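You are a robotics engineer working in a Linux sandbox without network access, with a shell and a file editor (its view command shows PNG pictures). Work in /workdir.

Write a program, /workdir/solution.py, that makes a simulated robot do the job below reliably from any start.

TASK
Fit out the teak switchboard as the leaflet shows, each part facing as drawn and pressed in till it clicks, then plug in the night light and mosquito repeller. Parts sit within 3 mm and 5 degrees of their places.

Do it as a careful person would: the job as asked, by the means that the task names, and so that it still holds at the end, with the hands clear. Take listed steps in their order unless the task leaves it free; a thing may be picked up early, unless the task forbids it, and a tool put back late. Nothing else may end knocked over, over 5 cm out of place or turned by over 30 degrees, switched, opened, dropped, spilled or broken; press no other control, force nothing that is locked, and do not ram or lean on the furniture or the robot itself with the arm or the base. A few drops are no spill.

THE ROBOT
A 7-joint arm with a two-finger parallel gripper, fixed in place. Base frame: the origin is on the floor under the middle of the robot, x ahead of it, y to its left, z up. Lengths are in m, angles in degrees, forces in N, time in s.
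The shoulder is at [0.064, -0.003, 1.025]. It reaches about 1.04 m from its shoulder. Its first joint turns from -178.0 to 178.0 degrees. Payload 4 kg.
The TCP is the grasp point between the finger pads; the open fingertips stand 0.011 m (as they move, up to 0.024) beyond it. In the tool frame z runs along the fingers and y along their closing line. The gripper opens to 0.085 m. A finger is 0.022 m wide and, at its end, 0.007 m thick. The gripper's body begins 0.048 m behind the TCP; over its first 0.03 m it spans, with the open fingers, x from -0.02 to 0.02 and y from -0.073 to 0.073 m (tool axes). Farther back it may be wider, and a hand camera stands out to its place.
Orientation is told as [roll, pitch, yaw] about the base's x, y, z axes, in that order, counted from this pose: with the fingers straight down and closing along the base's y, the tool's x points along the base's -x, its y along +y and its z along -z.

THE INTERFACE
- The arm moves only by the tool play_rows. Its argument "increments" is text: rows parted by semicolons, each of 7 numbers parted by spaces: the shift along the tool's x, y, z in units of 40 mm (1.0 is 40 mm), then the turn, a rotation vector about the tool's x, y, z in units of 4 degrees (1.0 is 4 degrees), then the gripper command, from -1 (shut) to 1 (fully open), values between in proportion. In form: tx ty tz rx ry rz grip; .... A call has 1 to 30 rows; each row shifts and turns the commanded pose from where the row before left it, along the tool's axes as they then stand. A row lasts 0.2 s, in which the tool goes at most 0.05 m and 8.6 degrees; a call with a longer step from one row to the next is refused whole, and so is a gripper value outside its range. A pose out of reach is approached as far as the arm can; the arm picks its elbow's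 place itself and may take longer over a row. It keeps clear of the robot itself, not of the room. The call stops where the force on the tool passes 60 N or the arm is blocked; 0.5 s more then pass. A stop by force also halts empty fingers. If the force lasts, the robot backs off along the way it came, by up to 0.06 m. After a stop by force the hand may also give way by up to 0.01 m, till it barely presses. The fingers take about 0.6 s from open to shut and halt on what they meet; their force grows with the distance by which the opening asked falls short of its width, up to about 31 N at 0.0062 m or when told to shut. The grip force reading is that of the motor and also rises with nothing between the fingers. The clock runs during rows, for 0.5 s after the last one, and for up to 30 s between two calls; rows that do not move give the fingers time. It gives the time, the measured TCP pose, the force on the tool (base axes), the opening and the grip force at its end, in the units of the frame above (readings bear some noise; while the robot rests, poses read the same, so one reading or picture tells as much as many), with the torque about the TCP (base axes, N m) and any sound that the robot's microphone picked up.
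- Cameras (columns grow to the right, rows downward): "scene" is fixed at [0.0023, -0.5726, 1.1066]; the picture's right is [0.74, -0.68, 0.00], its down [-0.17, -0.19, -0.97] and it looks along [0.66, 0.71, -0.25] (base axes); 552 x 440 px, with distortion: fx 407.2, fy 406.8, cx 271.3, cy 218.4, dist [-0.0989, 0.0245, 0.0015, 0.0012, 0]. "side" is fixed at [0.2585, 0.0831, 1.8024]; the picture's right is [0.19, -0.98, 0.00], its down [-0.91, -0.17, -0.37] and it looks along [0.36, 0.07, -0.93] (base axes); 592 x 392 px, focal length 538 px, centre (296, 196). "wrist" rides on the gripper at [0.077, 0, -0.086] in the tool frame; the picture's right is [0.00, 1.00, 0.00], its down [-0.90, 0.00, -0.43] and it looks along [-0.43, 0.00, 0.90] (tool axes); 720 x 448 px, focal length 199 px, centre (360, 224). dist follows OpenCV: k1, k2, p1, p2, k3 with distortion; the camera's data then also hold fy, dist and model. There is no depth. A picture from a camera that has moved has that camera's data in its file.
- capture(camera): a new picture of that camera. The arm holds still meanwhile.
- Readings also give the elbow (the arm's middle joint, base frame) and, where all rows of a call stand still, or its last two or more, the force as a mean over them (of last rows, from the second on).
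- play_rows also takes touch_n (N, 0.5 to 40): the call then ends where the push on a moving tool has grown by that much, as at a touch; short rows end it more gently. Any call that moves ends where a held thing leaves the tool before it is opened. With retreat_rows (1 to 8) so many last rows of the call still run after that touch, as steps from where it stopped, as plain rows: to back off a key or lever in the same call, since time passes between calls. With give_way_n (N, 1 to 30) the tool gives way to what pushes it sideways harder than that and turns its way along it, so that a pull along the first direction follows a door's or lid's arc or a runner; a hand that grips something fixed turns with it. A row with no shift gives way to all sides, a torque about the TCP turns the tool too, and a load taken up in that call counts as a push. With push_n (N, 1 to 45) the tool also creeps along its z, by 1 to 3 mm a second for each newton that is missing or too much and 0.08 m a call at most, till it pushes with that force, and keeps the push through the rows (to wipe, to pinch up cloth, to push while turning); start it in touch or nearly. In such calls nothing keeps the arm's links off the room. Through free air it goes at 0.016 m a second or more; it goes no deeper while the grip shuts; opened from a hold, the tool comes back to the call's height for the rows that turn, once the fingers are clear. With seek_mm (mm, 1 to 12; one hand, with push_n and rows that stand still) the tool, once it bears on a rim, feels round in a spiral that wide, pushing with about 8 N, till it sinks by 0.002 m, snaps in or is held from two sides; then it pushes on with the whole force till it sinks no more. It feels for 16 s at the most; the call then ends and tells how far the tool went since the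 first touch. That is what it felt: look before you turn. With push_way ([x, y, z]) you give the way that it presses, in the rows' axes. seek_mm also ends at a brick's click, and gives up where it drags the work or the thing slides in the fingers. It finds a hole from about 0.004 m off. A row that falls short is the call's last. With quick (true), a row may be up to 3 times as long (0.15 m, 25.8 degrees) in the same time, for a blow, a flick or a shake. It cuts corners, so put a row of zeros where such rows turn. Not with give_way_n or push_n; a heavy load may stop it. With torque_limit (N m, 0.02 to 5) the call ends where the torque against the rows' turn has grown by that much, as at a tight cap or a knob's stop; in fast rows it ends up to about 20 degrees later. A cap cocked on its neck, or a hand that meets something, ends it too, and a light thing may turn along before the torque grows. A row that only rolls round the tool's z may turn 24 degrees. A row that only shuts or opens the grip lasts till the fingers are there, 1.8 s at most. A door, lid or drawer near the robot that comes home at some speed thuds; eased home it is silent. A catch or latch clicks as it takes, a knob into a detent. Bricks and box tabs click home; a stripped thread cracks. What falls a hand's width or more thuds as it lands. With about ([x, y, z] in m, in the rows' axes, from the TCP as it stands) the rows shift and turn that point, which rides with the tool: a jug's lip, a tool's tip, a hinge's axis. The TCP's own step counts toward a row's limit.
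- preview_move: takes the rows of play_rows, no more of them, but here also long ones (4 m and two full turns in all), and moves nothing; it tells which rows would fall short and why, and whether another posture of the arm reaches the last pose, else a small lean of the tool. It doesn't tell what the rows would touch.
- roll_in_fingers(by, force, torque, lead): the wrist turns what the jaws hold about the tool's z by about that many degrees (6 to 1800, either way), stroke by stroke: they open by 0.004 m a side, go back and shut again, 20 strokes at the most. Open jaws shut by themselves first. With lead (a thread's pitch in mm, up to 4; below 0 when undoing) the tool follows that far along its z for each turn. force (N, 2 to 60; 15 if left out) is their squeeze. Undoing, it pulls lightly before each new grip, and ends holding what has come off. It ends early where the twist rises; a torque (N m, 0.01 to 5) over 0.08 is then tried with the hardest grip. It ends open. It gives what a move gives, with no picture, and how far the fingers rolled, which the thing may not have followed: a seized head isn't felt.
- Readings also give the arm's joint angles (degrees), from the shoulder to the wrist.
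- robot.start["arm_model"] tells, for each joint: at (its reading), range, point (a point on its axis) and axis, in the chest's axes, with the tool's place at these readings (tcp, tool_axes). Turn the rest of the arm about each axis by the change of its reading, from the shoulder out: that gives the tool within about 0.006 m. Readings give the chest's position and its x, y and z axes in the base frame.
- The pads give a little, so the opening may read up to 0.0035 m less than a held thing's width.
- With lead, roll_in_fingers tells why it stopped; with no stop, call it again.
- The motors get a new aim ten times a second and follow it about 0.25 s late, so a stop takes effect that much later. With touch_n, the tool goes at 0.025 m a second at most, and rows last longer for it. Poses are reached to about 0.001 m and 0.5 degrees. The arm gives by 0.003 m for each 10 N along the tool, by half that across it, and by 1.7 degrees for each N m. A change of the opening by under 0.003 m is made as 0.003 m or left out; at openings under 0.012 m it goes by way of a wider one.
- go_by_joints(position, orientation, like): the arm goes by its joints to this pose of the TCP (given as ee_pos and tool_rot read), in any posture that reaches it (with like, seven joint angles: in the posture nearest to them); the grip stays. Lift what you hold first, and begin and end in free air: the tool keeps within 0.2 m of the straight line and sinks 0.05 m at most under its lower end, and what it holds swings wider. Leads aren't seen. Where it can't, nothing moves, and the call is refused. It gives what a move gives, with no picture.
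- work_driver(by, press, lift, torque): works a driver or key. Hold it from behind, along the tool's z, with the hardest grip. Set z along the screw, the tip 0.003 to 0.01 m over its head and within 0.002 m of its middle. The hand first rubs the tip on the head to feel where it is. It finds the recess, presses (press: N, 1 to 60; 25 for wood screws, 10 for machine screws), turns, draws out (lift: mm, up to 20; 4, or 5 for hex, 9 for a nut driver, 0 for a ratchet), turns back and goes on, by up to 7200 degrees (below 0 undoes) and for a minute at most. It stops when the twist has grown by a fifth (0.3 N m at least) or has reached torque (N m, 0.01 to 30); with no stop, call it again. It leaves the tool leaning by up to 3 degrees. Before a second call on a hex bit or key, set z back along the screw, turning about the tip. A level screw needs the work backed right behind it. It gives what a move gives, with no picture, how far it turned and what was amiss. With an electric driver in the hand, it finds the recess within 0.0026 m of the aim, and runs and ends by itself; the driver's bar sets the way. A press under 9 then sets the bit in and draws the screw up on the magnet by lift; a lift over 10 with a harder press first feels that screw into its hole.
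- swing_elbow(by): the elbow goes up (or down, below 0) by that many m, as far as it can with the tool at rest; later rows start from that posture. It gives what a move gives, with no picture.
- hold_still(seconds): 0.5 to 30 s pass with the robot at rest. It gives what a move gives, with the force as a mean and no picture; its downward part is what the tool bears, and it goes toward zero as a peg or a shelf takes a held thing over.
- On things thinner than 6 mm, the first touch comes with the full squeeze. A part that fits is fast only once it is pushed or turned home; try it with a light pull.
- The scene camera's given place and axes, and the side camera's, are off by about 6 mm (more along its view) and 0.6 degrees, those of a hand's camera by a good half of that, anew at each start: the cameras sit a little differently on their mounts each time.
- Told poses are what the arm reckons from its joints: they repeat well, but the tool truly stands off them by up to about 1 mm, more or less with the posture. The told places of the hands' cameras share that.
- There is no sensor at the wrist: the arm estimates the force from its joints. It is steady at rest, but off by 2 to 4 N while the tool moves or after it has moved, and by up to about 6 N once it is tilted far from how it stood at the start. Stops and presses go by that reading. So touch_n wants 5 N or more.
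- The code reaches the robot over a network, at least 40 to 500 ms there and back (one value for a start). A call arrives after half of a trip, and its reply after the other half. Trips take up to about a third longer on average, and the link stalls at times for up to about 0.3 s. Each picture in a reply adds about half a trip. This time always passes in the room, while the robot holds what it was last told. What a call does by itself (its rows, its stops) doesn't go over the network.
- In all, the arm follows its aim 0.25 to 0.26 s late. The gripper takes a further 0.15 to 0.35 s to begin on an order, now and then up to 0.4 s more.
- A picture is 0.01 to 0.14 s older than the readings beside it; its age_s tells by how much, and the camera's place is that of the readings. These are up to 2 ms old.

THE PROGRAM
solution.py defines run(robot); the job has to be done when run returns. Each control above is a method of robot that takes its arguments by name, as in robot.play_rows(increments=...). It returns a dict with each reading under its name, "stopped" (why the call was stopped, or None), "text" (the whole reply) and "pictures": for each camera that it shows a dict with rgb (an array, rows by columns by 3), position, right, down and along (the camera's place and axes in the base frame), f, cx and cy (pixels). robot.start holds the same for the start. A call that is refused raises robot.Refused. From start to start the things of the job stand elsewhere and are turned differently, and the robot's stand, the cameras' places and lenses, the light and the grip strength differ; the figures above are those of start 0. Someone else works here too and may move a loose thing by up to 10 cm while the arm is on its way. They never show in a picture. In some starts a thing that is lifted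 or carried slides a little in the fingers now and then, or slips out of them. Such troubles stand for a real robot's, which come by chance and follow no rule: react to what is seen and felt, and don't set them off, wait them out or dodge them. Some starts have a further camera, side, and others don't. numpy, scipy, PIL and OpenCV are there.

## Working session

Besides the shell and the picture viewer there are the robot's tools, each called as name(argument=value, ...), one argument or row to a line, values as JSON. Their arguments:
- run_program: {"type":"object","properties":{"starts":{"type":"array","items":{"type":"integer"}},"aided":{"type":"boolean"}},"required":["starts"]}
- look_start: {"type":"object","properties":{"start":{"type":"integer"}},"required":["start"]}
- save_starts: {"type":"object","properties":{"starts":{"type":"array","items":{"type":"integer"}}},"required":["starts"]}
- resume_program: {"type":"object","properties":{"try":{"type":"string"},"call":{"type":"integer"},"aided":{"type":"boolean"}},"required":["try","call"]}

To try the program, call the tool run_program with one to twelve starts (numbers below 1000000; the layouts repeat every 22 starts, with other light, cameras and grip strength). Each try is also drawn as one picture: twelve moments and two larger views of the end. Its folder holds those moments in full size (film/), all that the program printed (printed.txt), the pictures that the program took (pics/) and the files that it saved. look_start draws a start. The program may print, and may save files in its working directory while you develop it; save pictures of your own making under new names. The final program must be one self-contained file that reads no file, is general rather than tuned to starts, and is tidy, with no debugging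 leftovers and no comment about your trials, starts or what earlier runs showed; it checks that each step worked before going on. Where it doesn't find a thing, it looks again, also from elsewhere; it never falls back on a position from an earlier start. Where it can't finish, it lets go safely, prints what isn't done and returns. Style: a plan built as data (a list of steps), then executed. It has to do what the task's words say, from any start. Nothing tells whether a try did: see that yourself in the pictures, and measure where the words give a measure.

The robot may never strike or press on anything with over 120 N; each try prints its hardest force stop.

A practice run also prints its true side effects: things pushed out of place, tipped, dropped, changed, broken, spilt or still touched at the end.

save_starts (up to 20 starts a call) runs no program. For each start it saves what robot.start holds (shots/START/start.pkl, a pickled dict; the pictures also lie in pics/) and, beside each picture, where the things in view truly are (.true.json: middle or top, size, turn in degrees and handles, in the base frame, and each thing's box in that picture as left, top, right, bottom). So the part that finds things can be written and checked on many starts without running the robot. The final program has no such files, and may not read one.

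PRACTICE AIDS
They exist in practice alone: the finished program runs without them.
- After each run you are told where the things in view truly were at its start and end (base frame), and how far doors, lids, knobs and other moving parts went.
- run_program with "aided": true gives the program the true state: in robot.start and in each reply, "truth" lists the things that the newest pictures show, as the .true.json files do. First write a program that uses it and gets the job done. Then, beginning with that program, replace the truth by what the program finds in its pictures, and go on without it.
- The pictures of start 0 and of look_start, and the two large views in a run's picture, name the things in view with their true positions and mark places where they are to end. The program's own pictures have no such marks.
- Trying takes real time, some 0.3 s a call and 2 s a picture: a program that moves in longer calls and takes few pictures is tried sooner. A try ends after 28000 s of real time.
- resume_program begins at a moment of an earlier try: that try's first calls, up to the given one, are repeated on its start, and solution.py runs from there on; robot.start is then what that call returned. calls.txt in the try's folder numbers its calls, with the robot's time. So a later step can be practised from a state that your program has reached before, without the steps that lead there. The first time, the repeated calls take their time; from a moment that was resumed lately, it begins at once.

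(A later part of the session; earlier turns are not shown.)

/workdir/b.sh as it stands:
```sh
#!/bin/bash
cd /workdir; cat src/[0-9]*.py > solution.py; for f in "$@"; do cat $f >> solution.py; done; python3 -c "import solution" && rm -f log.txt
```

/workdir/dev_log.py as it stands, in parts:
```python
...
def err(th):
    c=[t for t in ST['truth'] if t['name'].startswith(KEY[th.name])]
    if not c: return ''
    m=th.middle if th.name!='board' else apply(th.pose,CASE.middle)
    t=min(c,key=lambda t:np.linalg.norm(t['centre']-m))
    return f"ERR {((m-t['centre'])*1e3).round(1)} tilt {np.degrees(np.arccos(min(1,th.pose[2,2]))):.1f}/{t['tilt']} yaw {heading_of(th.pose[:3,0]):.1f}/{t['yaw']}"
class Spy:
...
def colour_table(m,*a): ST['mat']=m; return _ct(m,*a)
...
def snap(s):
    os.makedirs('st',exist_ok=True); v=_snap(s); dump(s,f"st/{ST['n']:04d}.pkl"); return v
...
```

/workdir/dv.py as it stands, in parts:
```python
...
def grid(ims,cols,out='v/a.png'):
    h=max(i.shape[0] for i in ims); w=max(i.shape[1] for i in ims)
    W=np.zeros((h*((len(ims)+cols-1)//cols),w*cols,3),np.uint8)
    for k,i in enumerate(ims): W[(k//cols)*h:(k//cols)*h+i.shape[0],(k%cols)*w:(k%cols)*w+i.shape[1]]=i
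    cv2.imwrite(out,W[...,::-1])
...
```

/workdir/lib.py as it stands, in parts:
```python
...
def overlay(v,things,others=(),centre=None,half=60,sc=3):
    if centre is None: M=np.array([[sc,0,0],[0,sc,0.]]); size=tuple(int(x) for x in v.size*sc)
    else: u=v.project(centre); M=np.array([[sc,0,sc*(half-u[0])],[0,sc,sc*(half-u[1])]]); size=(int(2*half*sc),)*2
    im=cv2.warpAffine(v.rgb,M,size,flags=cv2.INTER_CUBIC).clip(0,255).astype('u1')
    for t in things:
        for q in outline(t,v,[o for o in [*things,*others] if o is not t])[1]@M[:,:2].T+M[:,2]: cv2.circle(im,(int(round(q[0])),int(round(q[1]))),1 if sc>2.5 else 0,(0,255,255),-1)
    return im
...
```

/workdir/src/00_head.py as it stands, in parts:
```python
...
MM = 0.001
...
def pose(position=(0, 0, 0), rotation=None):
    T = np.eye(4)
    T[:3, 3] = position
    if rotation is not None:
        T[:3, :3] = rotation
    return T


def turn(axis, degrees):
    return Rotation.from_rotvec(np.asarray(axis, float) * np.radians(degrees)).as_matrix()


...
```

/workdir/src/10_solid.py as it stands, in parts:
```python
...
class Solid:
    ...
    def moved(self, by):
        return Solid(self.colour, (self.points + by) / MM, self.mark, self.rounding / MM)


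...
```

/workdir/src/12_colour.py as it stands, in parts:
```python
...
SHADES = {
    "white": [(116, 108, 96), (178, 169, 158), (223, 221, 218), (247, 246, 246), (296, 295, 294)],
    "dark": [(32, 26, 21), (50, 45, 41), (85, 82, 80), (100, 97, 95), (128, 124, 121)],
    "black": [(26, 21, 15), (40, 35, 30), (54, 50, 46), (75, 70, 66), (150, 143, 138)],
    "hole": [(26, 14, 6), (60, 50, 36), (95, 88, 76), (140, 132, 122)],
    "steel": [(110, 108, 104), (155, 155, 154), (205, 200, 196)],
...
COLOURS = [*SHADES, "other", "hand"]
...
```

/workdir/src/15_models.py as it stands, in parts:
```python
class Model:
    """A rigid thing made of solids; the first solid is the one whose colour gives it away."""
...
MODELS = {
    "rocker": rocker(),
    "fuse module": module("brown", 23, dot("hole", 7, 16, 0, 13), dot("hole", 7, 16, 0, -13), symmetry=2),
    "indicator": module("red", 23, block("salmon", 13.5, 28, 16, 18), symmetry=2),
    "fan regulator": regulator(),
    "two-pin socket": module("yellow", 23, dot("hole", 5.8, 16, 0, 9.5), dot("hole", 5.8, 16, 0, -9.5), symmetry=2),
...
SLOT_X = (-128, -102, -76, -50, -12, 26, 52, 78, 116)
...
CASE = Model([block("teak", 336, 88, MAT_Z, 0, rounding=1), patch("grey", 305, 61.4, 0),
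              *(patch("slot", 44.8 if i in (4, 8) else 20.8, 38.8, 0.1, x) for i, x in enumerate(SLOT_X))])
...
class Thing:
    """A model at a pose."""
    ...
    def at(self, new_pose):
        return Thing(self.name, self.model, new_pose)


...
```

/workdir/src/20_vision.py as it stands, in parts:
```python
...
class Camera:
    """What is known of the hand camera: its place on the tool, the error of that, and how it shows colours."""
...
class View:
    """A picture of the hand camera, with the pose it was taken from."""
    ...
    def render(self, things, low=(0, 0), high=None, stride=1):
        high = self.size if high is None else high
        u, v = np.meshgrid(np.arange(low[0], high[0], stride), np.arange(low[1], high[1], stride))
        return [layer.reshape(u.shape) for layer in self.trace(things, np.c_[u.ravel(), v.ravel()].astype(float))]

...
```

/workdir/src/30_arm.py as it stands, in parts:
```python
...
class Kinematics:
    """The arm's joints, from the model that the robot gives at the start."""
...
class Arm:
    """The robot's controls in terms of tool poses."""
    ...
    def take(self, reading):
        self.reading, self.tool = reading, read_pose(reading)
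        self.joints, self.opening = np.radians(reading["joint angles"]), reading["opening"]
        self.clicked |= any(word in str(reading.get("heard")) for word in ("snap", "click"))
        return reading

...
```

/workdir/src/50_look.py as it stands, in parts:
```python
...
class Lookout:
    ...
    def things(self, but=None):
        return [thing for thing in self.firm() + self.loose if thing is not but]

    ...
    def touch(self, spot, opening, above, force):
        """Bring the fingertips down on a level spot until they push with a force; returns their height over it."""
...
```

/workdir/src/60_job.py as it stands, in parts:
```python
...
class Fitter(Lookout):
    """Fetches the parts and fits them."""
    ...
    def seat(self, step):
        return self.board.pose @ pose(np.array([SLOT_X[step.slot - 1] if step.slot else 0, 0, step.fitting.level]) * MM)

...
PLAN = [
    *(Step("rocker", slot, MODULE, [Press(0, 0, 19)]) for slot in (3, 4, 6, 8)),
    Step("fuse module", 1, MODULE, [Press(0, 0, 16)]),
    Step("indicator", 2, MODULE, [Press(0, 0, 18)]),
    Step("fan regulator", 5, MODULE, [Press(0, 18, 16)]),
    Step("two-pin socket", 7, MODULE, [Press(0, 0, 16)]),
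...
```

run_program(
  starts=[33],
  aided=true,
)

```text
start 33: the program crashed; ended at 539 s after 226 calls; force stops 0; side effects: none; picture: runs/011_start33/film.png
truly, at the start (base frame, m): rocker module middle [0.501, 0.53, 0.758], turned -79.0 degrees; rocker module middle [0.581, 0.391, 0.758], turned -148.0 degrees; rocker module middle [0.477, -0.135, 0.767], turned -90.0 degrees; rocker module middle [0.412, 0.117, 0.754], turned -166.0 degrees; fuse module middle [0.726, 0.177, 0.758], turned -64.0 degrees; indicator module middle [0.477, 0.355, 0.766], turned -90.0 degrees; fan regulator module middle [0.486, 0.465, 0.77], turned -90.0 degrees; two-pin module middle [0.477, -0.075, 0.765], turned -90.0 degrees; three-pin module middle [0.549, -0.11, 0.765], turned 80.0 degrees; cover frame middle [0.487, 0.14, 0.761], turned -90.0 degrees; porcelain fuse carrier middle [0.625, 0.545, 0.758], turned 44.0 degrees; regulator cap middle [0.482, -0.26, 0.756], turned -177.0 degrees; night light middle [0.659, -0.105, 0.782], turned -90.0 degrees; mosquito repeller middle [0.622, -0.337, 0.756], turned -91.0 degrees; teak switch case middle [0.617, 0.14, 0.769], turned -90.0 degrees; switchboard work board middle [0.597, 0.14, 0.749], turned -90.0 degrees
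truly, at the end (base frame, m): rocker module middle [0.502, 0.53, 0.758], turned -79.0 degrees; rocker module middle [0.619, 0.226, 0.802], turned -84.0 degrees; rocker module middle [0.477, -0.135, 0.767], turned -90.0 degrees; rocker module middle [0.411, 0.117, 0.754], turned -166.0 degrees; fuse module middle [0.726, 0.177, 0.758], turned -65.0 degrees; indicator module middle [0.477, 0.355, 0.766], turned -90.0 degrees; fan regulator module middle [0.486, 0.465, 0.77], turned -90.0 degrees; two-pin module middle [0.477, -0.075, 0.765], turned -90.0 degrees; three-pin module middle [0.549, -0.11, 0.765], turned 80.0 degrees; cover frame middle [0.487, 0.14, 0.761], turned -90.0 degrees; porcelain fuse carrier middle [0.625, 0.545, 0.758], turned 44.0 degrees; regulator cap middle [0.482, -0.26, 0.756], turned -177.0 degrees; night light middle [0.659, -0.105, 0.782], turned -90.0 degrees; mosquito repeller middle [0.622, -0.337, 0.756], turned -91.0 degrees; teak switch case middle [0.617, 0.14, 0.769], turned -90.0 degrees; switchboard work board middle [0.597, 0.14, 0.749], turned -90.0 degrees
rocker: there is no free way for the hand
rocker: there is no free way for the hand
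rocker: the rocker is not home
rocker: the rocker is not home
solution.py:1639: RuntimeWarning: invalid value encountered in arccos
  def tilt(T): return round(np.degrees(np.arccos(min(1,-T[2,2]))))
Traceback (most recent call last):
  File "solution.py", line 1678, in run
    try: _run(Spy(robot))
         ~~~~^^^^^^^^^^^^
  File "solution.py", line 1600, in run
    fitter.carry_out(to_do[0])
    ~~~~~~~~~~~~~~~~^^^^^^^^^^
  File "solution.py", line 1565, in carry_out
    if self.advance(step):
       ~~~~~~~~~~~~^^^^^^
  File "solution.py", line 1535, in advance
    move = self.planner(step.part, part).fetch(part, self.seat(step), step.fitting.slack, self.failed, sure)
  File "solution.py", line 1637, in g
    r=f(self,*a,**k); after(self,r,*a,**k); return r
                      ~~~~~^^^^^^^^^^^^^^^
  File "solution.py", line 1645, in <lambda>
    hook(Planner,'fetch',lambda s,m,p,seat,*a:m.grasp and log('plan',round(m.cost,1),'w',round(m.grasp[1]*1e3),'c',round(m.grasp[3],1),'y',m.grasp[0][:3,1],tilt(p.pose@m.grasp[0]),'>',tilt(m.place@m.grasp[0]),'final' if m.final else 'stage',(apply(inverse(seat if m.final else s.bench),m.place[:3,3])*1e3).round(),'ptilt',180-tilt(m.place)))
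                                                                                                                                                                                                                                                                                                                                      ~~~~^^^^^^^^^
  File "solution.py", line 1639, in tilt
    def tilt(T): return round(np.degrees(np.arccos(min(1,-T[2,2]))))
                        ~~~~~^^^^^^^^^^^^^^^^^^^^^^^^^^^^^^^^^^^^^^^
ValueError: cannot convert float NaN to integer
```

```bash
cd /workdir; sed -i 's/np.arccos(min(1,-T\[2,2\]))/np.arccos(np.clip(-T[2,2],-1,1))/; s/np.arccos(min(1,th.pose\[2,2\]))/np.arccos(np.clip(th.pose[2,2],-1,1))/' dev_log.py; grep -v "^ *File\|^   *[~^]" runs/011_start33/log.txt | cut -c1-200 | head -80; ls runs/011_start33; wc -l solution.py
```

```text
  19    54 touch -8.0
  40    88 bearings [ 1.   4.   5.2 -0.3 -0.2  0.1] [616.1 139.7 790.4]  bench [-1.6 -0.2 -0.   0.   0.  -2. ] 14
  49   132     lead 15.3 share 0.8
  49   132 inspect rocker [-248.  -44.  -32.] moved [0.7 2. ] ERR [-0.6 -0.6  0.1] tilt 88.2/90 yaw 175.1/-148.0 True
  49   132 plan 19.5 w 45 c 0.4 y [ 0. -1.  0.] 2 > 0 stage [360. -60. -33.] ptilt 90
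  49   132 TROUBLE there is no free way for the hand
  59   165     lead 17.1 share 0.84
  59   165 inspect rocker [-248.  -44.  -32.] moved [0.2 0.8] ERR [-0.6 -0.4 -0. ] tilt 88.2/90 yaw -163.7/-148.0 True
  59   165 plan 20.3 w 38 c 0.8 y [ 0. -1.  0.] 2 > 0 stage [360. -60. -33.] ptilt 90
  59   165 TROUBLE there is no free way for the hand
  80   218     board True [1.3 0.3 2.1]
  80   218 survey 14 14
  88   243     lead 16.7 share 0.75
  88   243 inspect rocker [-248.  -44.  -33.] moved [0.5 0.9] ERR [-0.9 -0.6 -0.4] tilt 87.8/90 yaw -139.5/-148.0 True
  88   243 plan 22.7 w 45 c 0.8 y [ 0. -1.  0.] 22 > 20 stage [360. -60. -33.] ptilt 90
  95   267 picked 44.8 refit [ 0.2 -0.1  0.1  0.2 -0.2 -0.3] short [ 0.4  0.  -0.3]
  99   276     held d [-0.7 -0.3  1.7] [-0.1 -2.6 -0.7] share 0.89 ERR [-1.6 -0.9 -0. ] tilt 87.6/87 yaw 26.9/30.0 open 44.8
 102   282 let go [356.4 -73.3 -32.3  88.9 -50.6  92.6] False
 124   324     board True [1.5 0.3 2.1]
 124   324 survey 14 14
 135   360     lead 31.5 share 0.74
 135   360 inspect rocker [361. -61. -32.] moved [0.8 1.5] ERR [-0.9 -0.1  0.1] tilt 89.0/90 yaw 3.4/30.0 True
 135   360 plan 10.4 w 45 c 0.8 y [ 0. -1.  0.] 49 > 40 final [ 0. -0. 10.] ptilt 0
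 143   378 picked 44.8 refit [ 0.  -0.1 -0.  -0.1 -0.1 -0.2] short [-1.   0.  -0.2]
 148   389     held d [ 0.6 -0.4  3.3] [-0.3  1.8 -0. ] share 0.96 ERR [-0.7  2.  -0.8] tilt 1.7/1 yaw -89.9/-90.0 open 44.8
 148   389     board True [1.4 0.1 2. ]
 151   394     held d [ 0.2 -0.   0.5] [-0.1  2.3  0.2] share 0.97 ERR [-1.1  3.2 -1.8] tilt 2.3/1 yaw -90.0/-90.0 open 44.8
 151   394     board True [1.4 0.  1.9]
 155   402     held d [ 0.  -0.   0.1] [0.1 0.3 0.1] share 0.91 ERR [-1.2  2.7 -1.6] tilt 0.4/3 yaw -89.9/-90.0 open 44.8
 155   402     board True [1.4 0.1 2. ]
 157   404     held d [-0.1  0.   0.3] [ 0.   0.4 -0.1] share 0.94 ERR [-1.1  3.2 -0.9] tilt 0.4/3 yaw -89.9/-90.0 open 44.8
 157   404     board True [1.4 0.1 1.9]
 158   407       off [ 0.  0. 10.] 0.0
 159   410       off [-2.1  1.1 11.7] 0.8
 161   413 let go [-78.1   1.1  11.7   0.1   0.7  -0.1] False
 168   426 touch 4.9
 168   426 TROUBLE the rocker is not home
 177   442     lead 57.4 share 0.36
 177   442 inspect rocker [-71.  -1.   3.] moved [10.3 14.5] ERR [-0.8 -4.  -2.3] tilt 13.7/2 yaw -89.8/-90.0 True
 177   442       off [3.9 1.1 3.3] 13.7
 177   442 plan 0.8 w 45 c 0.3 y [ 0. -1.  0.] 14 > 0 final [0. 0. 0.] ptilt 0
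 185   466 picked 45.2 refit [ 0.  -0.1  0.   0.1  0.  -0.1] short [-0.1  0.   0.9]
 187   468     held d [-9.5 -0.3 -2.8] [ -1.2 -27.4  -1.5] share 1.0 ERR [-1.   6.6 -0.1] tilt 27.3/13 yaw -88.6/-89.0 open 45.2
 187   468     board True [1.5 0.3 2.1]
 191   478     held d [-0.3  0.   0.7] [-0.3  0.8 -0.1] share 1.0 ERR [-1.3  5.9 -4.2] tilt 1.1/14 yaw -90.1/-91.0 open 45.2
 191   478     board True [1.5 0.3 2. ]
 193   481     held d [-0.4 -0.1  0.7] [-0.1  0.3  0. ] share 1.0 ERR [-0.4  5.  -5.2] tilt 0.6/13 yaw -90.2/-91.0 open 45.2
 193   481     board True [1.5 0.3 2. ]
 195   484     held d [ 0.   0.1 -0.1] [-0.2 -0.1 -0.2] share 1.0 ERR [-0.6  4.9 -4.9] tilt 0.3/13 yaw -89.7/-91.0 open 45.2
 195   484     board True [1.5 0.4 2. ]
 196   486       off [0. 0. 2.] 0.0
 197   489       off [-1.  -0.4 15.7] 0.2
 199   490     held d [ 0.1  0.1 -0.1] [-0.3  0.  -0.1] share 1.0 ERR [-0.7  5.4 -4.8] tilt 0.4/13 yaw -90.1/-91.0 open 45.2
 199   490     board True [1.3 0.4 2. ]
 201   492     held d [ 0.1  0.  -0.1] [-0.1  0.1  0. ] share 1.0 ERR [-0.8  5.  -4.3] tilt 0.2/13 yaw -90.1/-91.0 open 45.2
 201   492     board True [1.4 0.5 2. ]
 203   495     held d [-0.4 -0.   0.6] [-0.1  0.2 -0.1] share 1.0 ERR [-0.5  5.5 -5.2] tilt 0.2/13 yaw -90.1/-91.0 open 45.2
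 203   495     board True [1.4 0.5 2. ]
 205   498     held d [-0.2 -0.   0.4] [-0.1  0.2  0. ] share 1.0 ERR [-0.5  4.9 -5.7] tilt 0.4/13 yaw -89.7/-91.0 open 45.2
 205   498     board True [1.4 0.5 2. ]
 208   505       off [0. 0. 2.] 0.0
 209   508       off [-0.9  0.  15.4] 0.2
 211   511 let go [-76.9   0.   15.4   0.1  -0.2   0.1] False
 217   522 touch 3.8
 217   522 TROUBLE the rocker is not home
 226   538     lead 10.4 share 0.63
 226   538 inspect rocker [-85.  -1.  12.] moved [10.  88.3] ERR [-1.1 -0.1  0.3] tilt 88.4/90 yaw -86.7/-84.0 True
 226   538       off [-10.1   1.6  12. ] 88.4
 226   538 Traceback (most recent call last):
    try: _run(Spy(robot))
    fitter.carry_out(to_do[0])
    if self.advance(step):
    move = self.planner(step.part, part).fetch(part, self.seat(step), step.fitting.slack, self.failed, sure)
    r=f(self,*a,**k); after(self,r,*a,**k); return r
    hook(Planner,'fetch',lambda s,m,p,seat,*a:m.grasp and log('plan',round(m.cost,1),'w',round(m.grasp[1]*1e3),'c',round(m.grasp[3],1),'y',m.grasp[0][:3,1],tilt(p.pose@m.grasp[0]),'>',tilt(m.place@m.g
    def tilt(T): return round(np.degrees(np.arccos(min(1,-T[2,2]))))
ValueError: cannot convert float NaN to integer

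 226   538 END real 410 cpu 176 pics 70
calls.txt
film
film.png
log.txt
pics
printed.txt
solution.py
st
1680 solution.py
```

View /workdir/runs/011_start33/film.png

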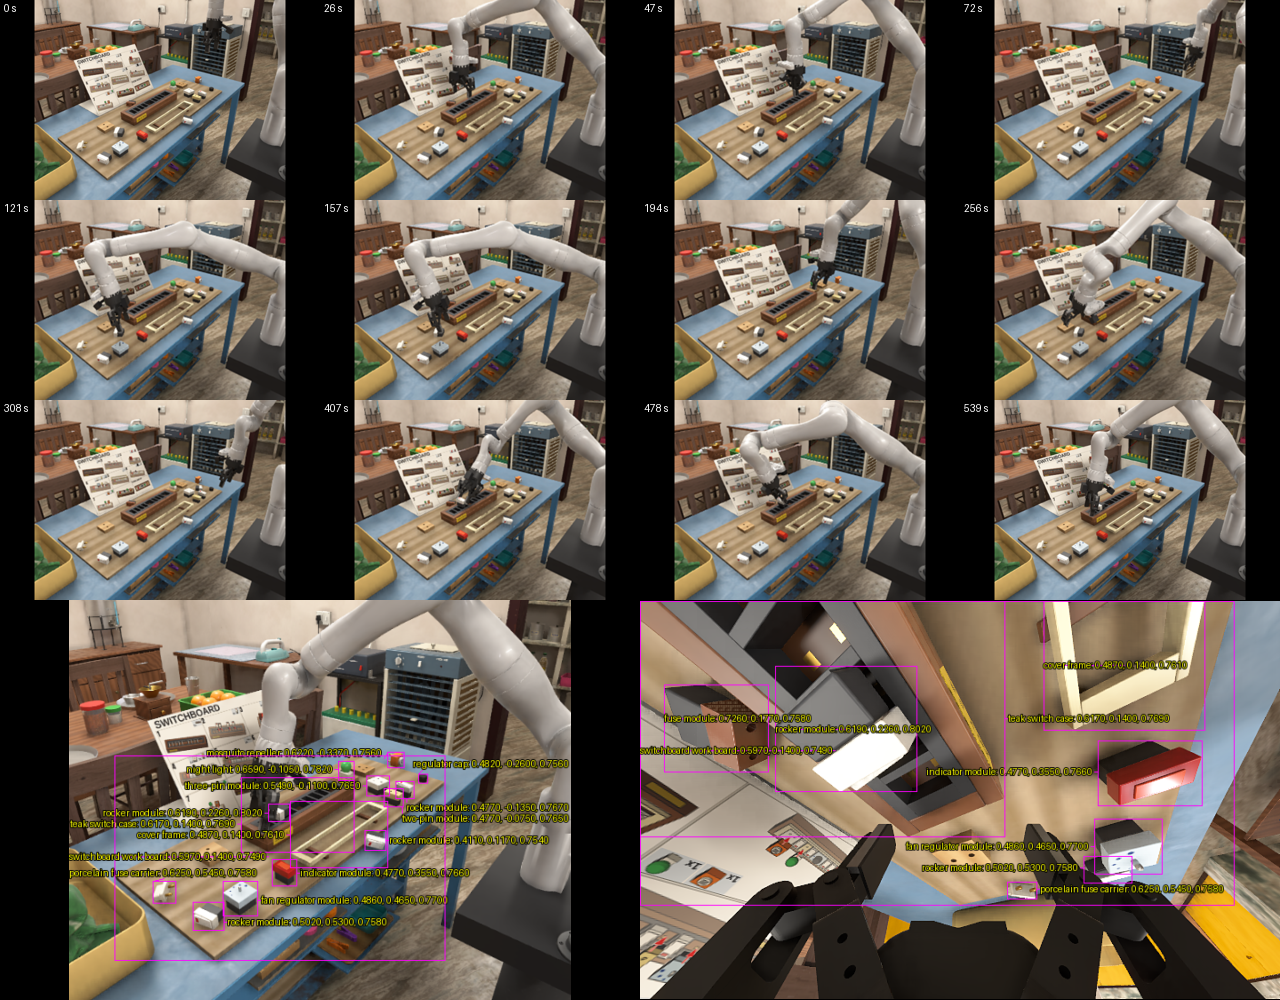

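```bash
cd /workdir; cat > rp.py <<'E'
"replay helper: state + view at a capture call"
from lib import *
from PIL import Image
_tables={}
def load(run,n):
    run=glob.glob(f'runs/{run}*')[0] if not os.path.isdir(f'runs/{run}') else f'runs/{run}'
    d,error,mat,place,kin,grip,opening=pickle.load(open(f'{run}/st/{n:04d}.pkl','rb'))
    L=Fitter.__new__(Fitter); L.__dict__.update(d); cam=copy.copy(CAM0); cam.error,cam.place,cam.doubt=error,place,1.2
    key=tuple(mat)
    if key not in _tables: _tables[key]=colour_table(mat)
    cam.table=_tables[key]; L.camera=cam
    mk=lambda t:t and Thing(t[0],MODELS[t[0]],t[1])
    L.loose=[mk(t) for t in d['loose']]; L.held=mk(d['held'])
    if d['board']:
        sol=list(CASE.solids)
        for st in PLAN[:len(PLAN)-len(d['wanted'])]: sol+=[s.moved(np.array([SLOT_X[st.slot-1] if st.slot else 0,0,st.fitting.level])*MM) for s in MODELS[st.part].solids]
        L.board=Thing('board',Model(sol),d['board'][1])
    L.arm=Arm.__new__(Arm); L.arm.kinematics=Kinematics.__new__(Kinematics); L.arm.kinematics.__dict__.update(kin); L.arm.opening=opening
    f=glob.glob(f'{run}/pics/{n:03d}_wrist.png')[0]; p=json.load(open(f[:-3]+'json')); p['rgb']=np.array(Image.open(f).convert('RGB'))
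    v=View(cam,p,opening); L.arm.tool=v.tool
    return L,v
def caps(run):
    run=glob.glob(f'runs/{run}*')[0]; return sorted(int(f[:-4]) for f in os.listdir(run+'/st'))
E
cat > t23.py <<'E'
from rp import *
run=sys.argv[1]; ims=[]
for n in map(int,sys.argv[2:]):
    L,v=load(run,n)
    th=L.held.at(v.tool@L.held.pose) if L.held else L.loose[0]
    ims.append(overlay(v,[th],L.things(th),th.middle,62,4))
dv.grid(ims,3)
E
export OMP_NUM_THREADS=1; python3 -c "
from rp import *
print(caps('011'))"; python3 t23.py 011 148 157 171 174 177 187
```

```text
[3, 5, 7, 9, 12, 14, 22, 24, 26, 28, 30, 32, 34, 36, 38, 40, 43, 46, 49, 53, 56, 59, 62, 64, 66, 68, 70, 72, 74, 76, 78, 80, 83, 86, 88, 91, 99, 106, 108, 110, 112, 114, 116, 118, 120, 122, 124, 128, 130, 135, 139, 148, 151, 155, 157, 171, 174, 177, 181, 187, 191, 193, 195, 199, 201, 203, 205, 220, 223, 226]Traceback (most recent call last):
  File "/workdir/t23.py", line 4, in <module>
    L,v=load(run,n)
        ~~~~^^^^^^^
  File "/workdir/rp.py", line 19, in load
    f=glob.glob(f'{run}/pics/{n:03d}_wrist.png')[0]; p=json.load(open(f[:-3]+'json')); p['rgb']=np.array(Image.open(f).convert('RGB'))
      ~~~~~~~~~~~~~~~~~~~~~~~~~~~~~~~~~~~~~~~~~~^^^
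IndexError: list index out of range
```

```bash
cd /workdir; ls runs/011*/pics | grep png | tr '\n' ' '; du -sh runs/011*; df -h /workdir | tail -1; sed -n 146,149p runs/011*/calls.txt
```

```text
000_scene.png 000_side.png 000_wrist.png 004_wrist.png 007_wrist.png 010_wrist.png 012_wrist.png 016_wrist.png 019_wrist.png 030_wrist.png 032_wrist.png 035_wrist.png 037_wrist.png 040_wrist.png 042_wrist.png 045_wrist.png 047_wrist.png 050_wrist.png 052_wrist.png 056_wrist.png 059_wrist.png 063_wrist.png 068_wrist.png 072_wrist.png 076_wrist.png 080_wrist.png 082_wrist.png 085_wrist.png 087_wrist.png 089_wrist.png 091_wrist.png 094_wrist.png 096_wrist.png 098_wrist.png 100_wrist.png 104_wrist.png 107_wrist.png 109_wrist.png 113_wrist.png 122_wrist.png 130_wrist.png 132_wrist.png 134_wrist.png 136_wrist.png 138_wrist.png 141_wrist.png 143_wrist.png 145_wrist.png 147_wrist.png 149_wrist.png 154_wrist.png 156_wrist.png 161_wrist.png 166_wrist.png 176_wrist.png 179_wrist.png 183_wrist.png 185_wrist.png 201_wrist.png 204_wrist.png 207_wrist.png 212_wrist.png 218_wrist.png 223_wrist.png 225_wrist.png 227_wrist.png 231_wrist.png 233_wrist.png 235_wrist.png 237_wrist.png 253_wrist.png 256_wrist.png 260_wrist.png 40M	runs/011_start33
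/dev/vda        252G  2.1G   80G   3% /
146 387.4 s play_rows
147 388.9 s play_rows
148 388.9 s capture
149 392.1 s play_rows
```

```bash
cd /workdir; python3 - <<'E'
s=open('rp.py').read()
s=s.replace("f=glob.glob(f'{run}/pics/{n:03d}_wrist.png')[0];","f=sorted(glob.glob(f'{run}/pics/*_wrist.png'),key=lambda f:int(os.path.basename(f).split('_')[0]))[1+caps(run[5:]).index(n)];")
open('rp.py','w').write(s)
E
export OMP_NUM_THREADS=1; ls runs/011*/pics/*wrist.png | wc -l; python3 t23.py 011 148 157 171 174 177 187
```

```text
71
```

View /workdir/v/a.png

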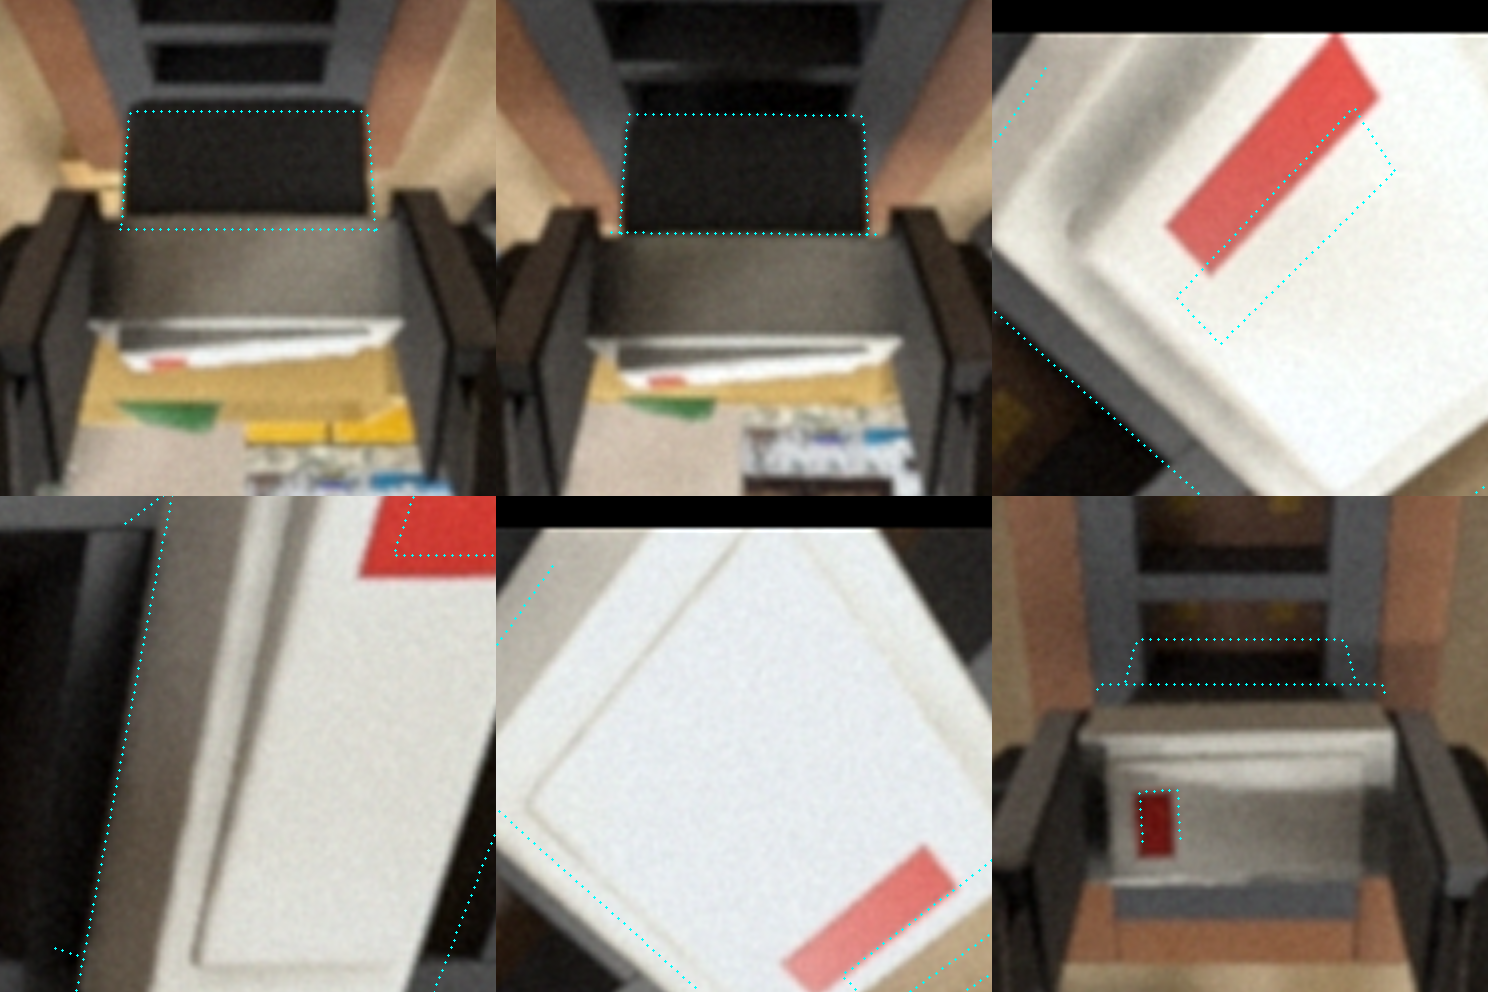

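```bash
cd /workdir; cat > t24.py <<'E'
from rp import *
ims=[]
for n in (148,187):
    L,v=load('011',n); th=L.held.at(v.tool@L.held.pose)
    c,ne,ow,pi=v.render([th,*L.things()])
    pal=np.array([SHADES[k][2] if k in SHADES else (0,255,0) if k=='other' else (255,0,255) for k in COLOURS]).clip(0,255).astype('u1')
    ims+=[v.rgb.astype('u1'),pal[c]]
dv.grid(ims,2)
E
OMP_NUM_THREADS=1 python3 t24.py
```

```text
(no output)
```

View /workdir/v/a.png

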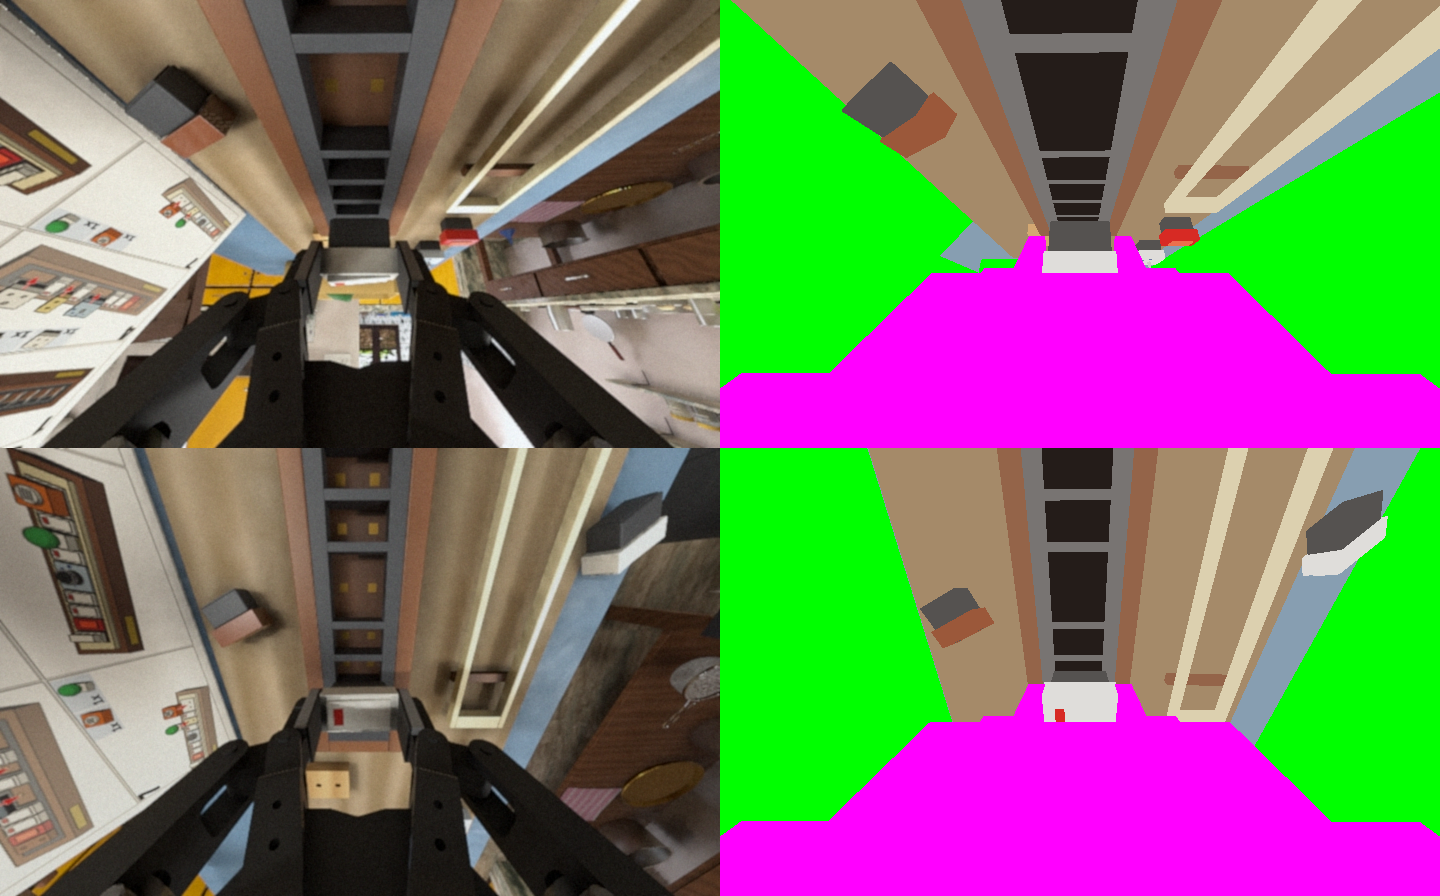

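```bash
cd /workdir; sed -n 158,168p runs/011*/calls.txt; grep -A0 -E "^(in|press|[-0-9.]+,[-0-9.]+) " runs/010*/printed.txt | sed 's/: the force.*got//' | cut -c1-150; cat > t25.py <<'E'
from rp import *
ims=[]
for n in (171,174,177,181):
    L,v=load('011',n); ims+=[v.rgb.astype('u1')]
dv.grid(ims,2)
E
OMP_NUM_THREADS=1 python3 t25.py
```

```text
158 407.1 s play_rows
159 409.6 s play_rows
160 411.2 s play_rows
161 412.9 s play_rows
162 413.7 s play_rows
163 417.1 s play_rows
164 418.2 s play_rows
165 419.6 s play_rows
166 421.7 s play_rows
167 425.6 s play_rows
168 426.3 s play_rows
0,0 [ 0.3  0.6 12. ] None [ 3.3 -0.5  5.9] [0.26, -0.03, -0.12] 0.0448 [] None
1,0 [ 0.3  0.2 12.4] None [-0.7  0.4  4.6] [0.3, 0.09, -0.11] 0.0448 [] None
-1,0 [ 0.1 -0.2 12.2] None [ 3.2 -0.8  5.8] [0.32, 0.18, 0.09] 0.0448 [] None
2,0 [ 0.3 -0.2 12. ] None [-1.6 -0.7  5.3] [0.41, 0.17, 0.0] 0.0448 [] None
-2,0 [-2.1  1.  20. ] stopped in row 8 [ 1.5 -0.7  1.2] [0.2, 0.1, 0.0] 0.0448 [] None
3,0 [ 2.8  0.8 20. ] stopped in row 7 [ 1.  -0.7  1.6] [0.28, 0.08, -0.04] 0.0448 [] None
0,1 [ 0.2  0.4 12.5] None [ 2.7 -4.6  8.1] [0.39, 0.15, -0.01] 0.0448 [] None
0,-1 [ 0.6 -0.1 12.5] None [0.1 1.7 4.8] [-0.06, 0.03, -0.09] 0.0448 [] None
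0,2 [ 0.   0.7 18. ] stopped in row 8 [-0.1 -1.4  1.8] [0.06, 0.11, -0.07] 0.0448 [] None
0,-2 [-0.1 -0.3 12.5] None [0.4 0.3 4.5] [0.21, -0.11, 0.1] 0.0448 [] None
0,3 [-0.1  3.4 20.1] stopped in row 8 [-0.6 -1.1  1.2] [0.04, -0.19, -0.02] 0.0448 [] None
1.5,1.5 [ 1.   2.  19.9] stopped in row 8 [0.9 0.4 1. ] [0.19, 0.03, -0.13] 0.0448 [] None
in [ 0.6 -0.4 12.4] None [ 1.  -2.7  5.1] [0.13, 0.16, 0.02] 0.0448 [] None
```

View /workdir/v/a.png

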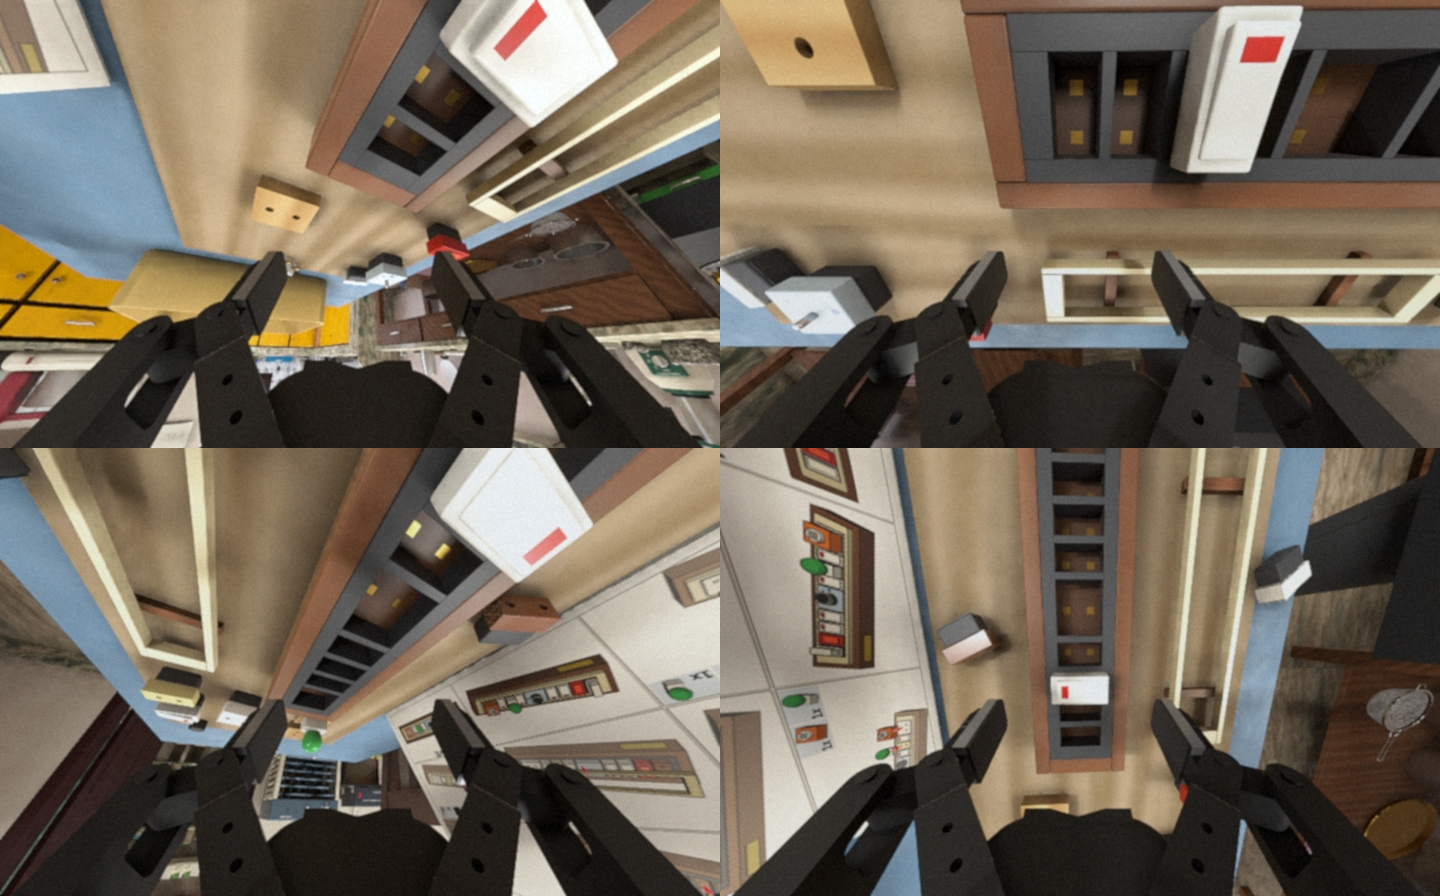

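```bash
cd /workdir; cat > dev_res.py <<'E'

def restore(robot,path):
    d,error,mat,place,kin,grip,opening=pickle.load(open(path,'rb'))
    L=Fitter.__new__(Fitter); L.__dict__.update(d); cam=Camera.__new__(Camera); cam.error,cam.place,cam.doubt,cam.table=error,place,1.2,colour_table(mat); L.camera=cam
    mk=lambda t:t and Thing(t[0],MODELS[t[0]],t[1])
    L.loose=[mk(t) for t in d['loose']]; L.held=mk(d['held']); sol=list(CASE.solids)
    for st in PLAN[:len(PLAN)-len(d['wanted'])]: sol+=[s.moved(np.array([SLOT_X[st.slot-1] if st.slot else 0,0,st.fitting.level])*MM) for s in MODELS[st.part].solids]
    L.board=Thing('board',Model(sol),d['board'][1])
    a=L.arm=Arm.__new__(Arm); a.robot=Spy(robot); a.kinematics=Kinematics.__new__(Kinematics); a.kinematics.__dict__.update(kin); a.grip=grip; a.clicked=False
    a.take(robot.hold_still(seconds=0.5)); return L
E
cat > dev_x.py <<'E'

def run(robot):
    L=restore(robot,'/workdir/runs/011_start33/st/0157.pkl'); L.held=None; L.arm.grip=-1; st=PLAN[0]; arm=L.arm
    def see():
        L.snap(); print([ (t['centre'],t['tilt'],t['yaw']) for t in ST['truth'] if t['name'].startswith('rocker') and t['centre'][2]>0.78])
    def press(x,y,op,top,f,h=0):
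        arm.clicked=False; r=L.touch(L.seat(st)@pose(np.array([x,y,top])*MM,turn(Z,h)),op*MM,0.02,f); print(x,y,op,f,'->',round(r*1e3,1),arm.clicked); see(); return r<0.002
    see()
    for a in [(0,0,0,19,35),(0,-7.5,0,18.3,35),(0,0,37,16,35),(0,0,0,19,40)]:
        if press(*a): break
E
./b.sh dev_log.py dev_res.py dev_x.py
```

```text
(no output)
```

resume_program(
  try="011_start33",
  call=168,
  aided=true,
)

```text
start 33: the program ran to its end; ended at 450 s after 15 calls; force stops 1, the hardest at 60 N; side effects: none; picture: runs/012_start33/film.png
truly, at the start (base frame, m): rocker module middle [0.501, 0.53, 0.758], turned -79.0 degrees; rocker module middle [0.581, 0.391, 0.758], turned -148.0 degrees; rocker module middle [0.477, -0.135, 0.767], turned -90.0 degrees; rocker module middle [0.412, 0.117, 0.754], turned -166.0 degrees; fuse module middle [0.726, 0.177, 0.758], turned -64.0 degrees; indicator module middle [0.477, 0.355, 0.766], turned -90.0 degrees; fan regulator module middle [0.486, 0.465, 0.77], turned -90.0 degrees; two-pin module middle [0.477, -0.075, 0.765], turned -90.0 degrees; three-pin module middle [0.549, -0.11, 0.765], turned 80.0 degrees; cover frame middle [0.487, 0.14, 0.761], turned -90.0 degrees; porcelain fuse carrier middle [0.625, 0.545, 0.758], turned 44.0 degrees; regulator cap middle [0.482, -0.26, 0.756], turned -177.0 degrees; night light middle [0.659, -0.105, 0.782], turned -90.0 degrees; mosquito repeller middle [0.622, -0.337, 0.756], turned -91.0 degrees; teak switch case middle [0.617, 0.14, 0.769], turned -90.0 degrees; switchboard work board middle [0.597, 0.14, 0.749], turned -90.0 degrees
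truly, at the end (base frame, m): rocker module middle [0.502, 0.53, 0.758], turned -79.0 degrees; rocker module middle [0.617, 0.216, 0.791], turned -90.0 degrees; rocker module middle [0.477, -0.135, 0.767], turned -90.0 degrees; rocker module middle [0.412, 0.117, 0.754], turned -166.0 degrees; fuse module middle [0.726, 0.177, 0.758], turned -65.0 degrees; indicator module middle [0.477, 0.355, 0.766], turned -90.0 degrees; fan regulator module middle [0.486, 0.465, 0.77], turned -90.0 degrees; two-pin module middle [0.477, -0.075, 0.765], turned -90.0 degrees; three-pin module middle [0.549, -0.11, 0.765], turned 80.0 degrees; cover frame middle [0.487, 0.14, 0.761], turned -90.0 degrees; porcelain fuse carrier middle [0.625, 0.545, 0.758], turned 44.0 degrees; regulator cap middle [0.482, -0.26, 0.756], turned -177.0 degrees; night light middle [0.659, -0.105, 0.782], turned -90.0 degrees; mosquito repeller middle [0.622, -0.337, 0.756], turned -91.0 degrees; teak switch case middle [0.617, 0.14, 0.769], turned -90.0 degrees; switchboard work board middle [0.597, 0.14, 0.749], turned -90.0 degrees
[([0.618, 0.216, 0.796], 2, -90.0)]
0 0 0 35 -> 4.8 False
[([0.618, 0.216, 0.796], 2, -90.0)]
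0 -7.5 0 35 -> 0.0 True
[([0.617, 0.216, 0.791], 0, -90.0)]
```

```bash
cd /workdir; cat runs/012*/log.txt | cut -c1-250; tail -16 runs/012*/calls.txt
```

```text
   7   440 touch 4.8
  12   449   heard snap
  12   449   STOP play_rows stopped in row 13: the force on the tool passed its limit at 60 N (the readings are from after the stop); the commanded pose is now the measured one [-1.7, 1.4, 2.8]
  13   450 touch 0.0
168 426.3 s play_rows
169 427.8 s hold_still
170 427.8 s capture
171 429.0 s play_rows
172 431.0 s play_rows
173 433.3 s play_rows
174 435.7 s play_rows
175 438.9 s play_rows
176 439.7 s play_rows
177 439.7 s capture
178 441.1 s play_rows
179 443.3 s play_rows
180 445.8 s play_rows
181 448.8 s play_rows
182 449.5 s play_rows
183 449.6 s capture
```

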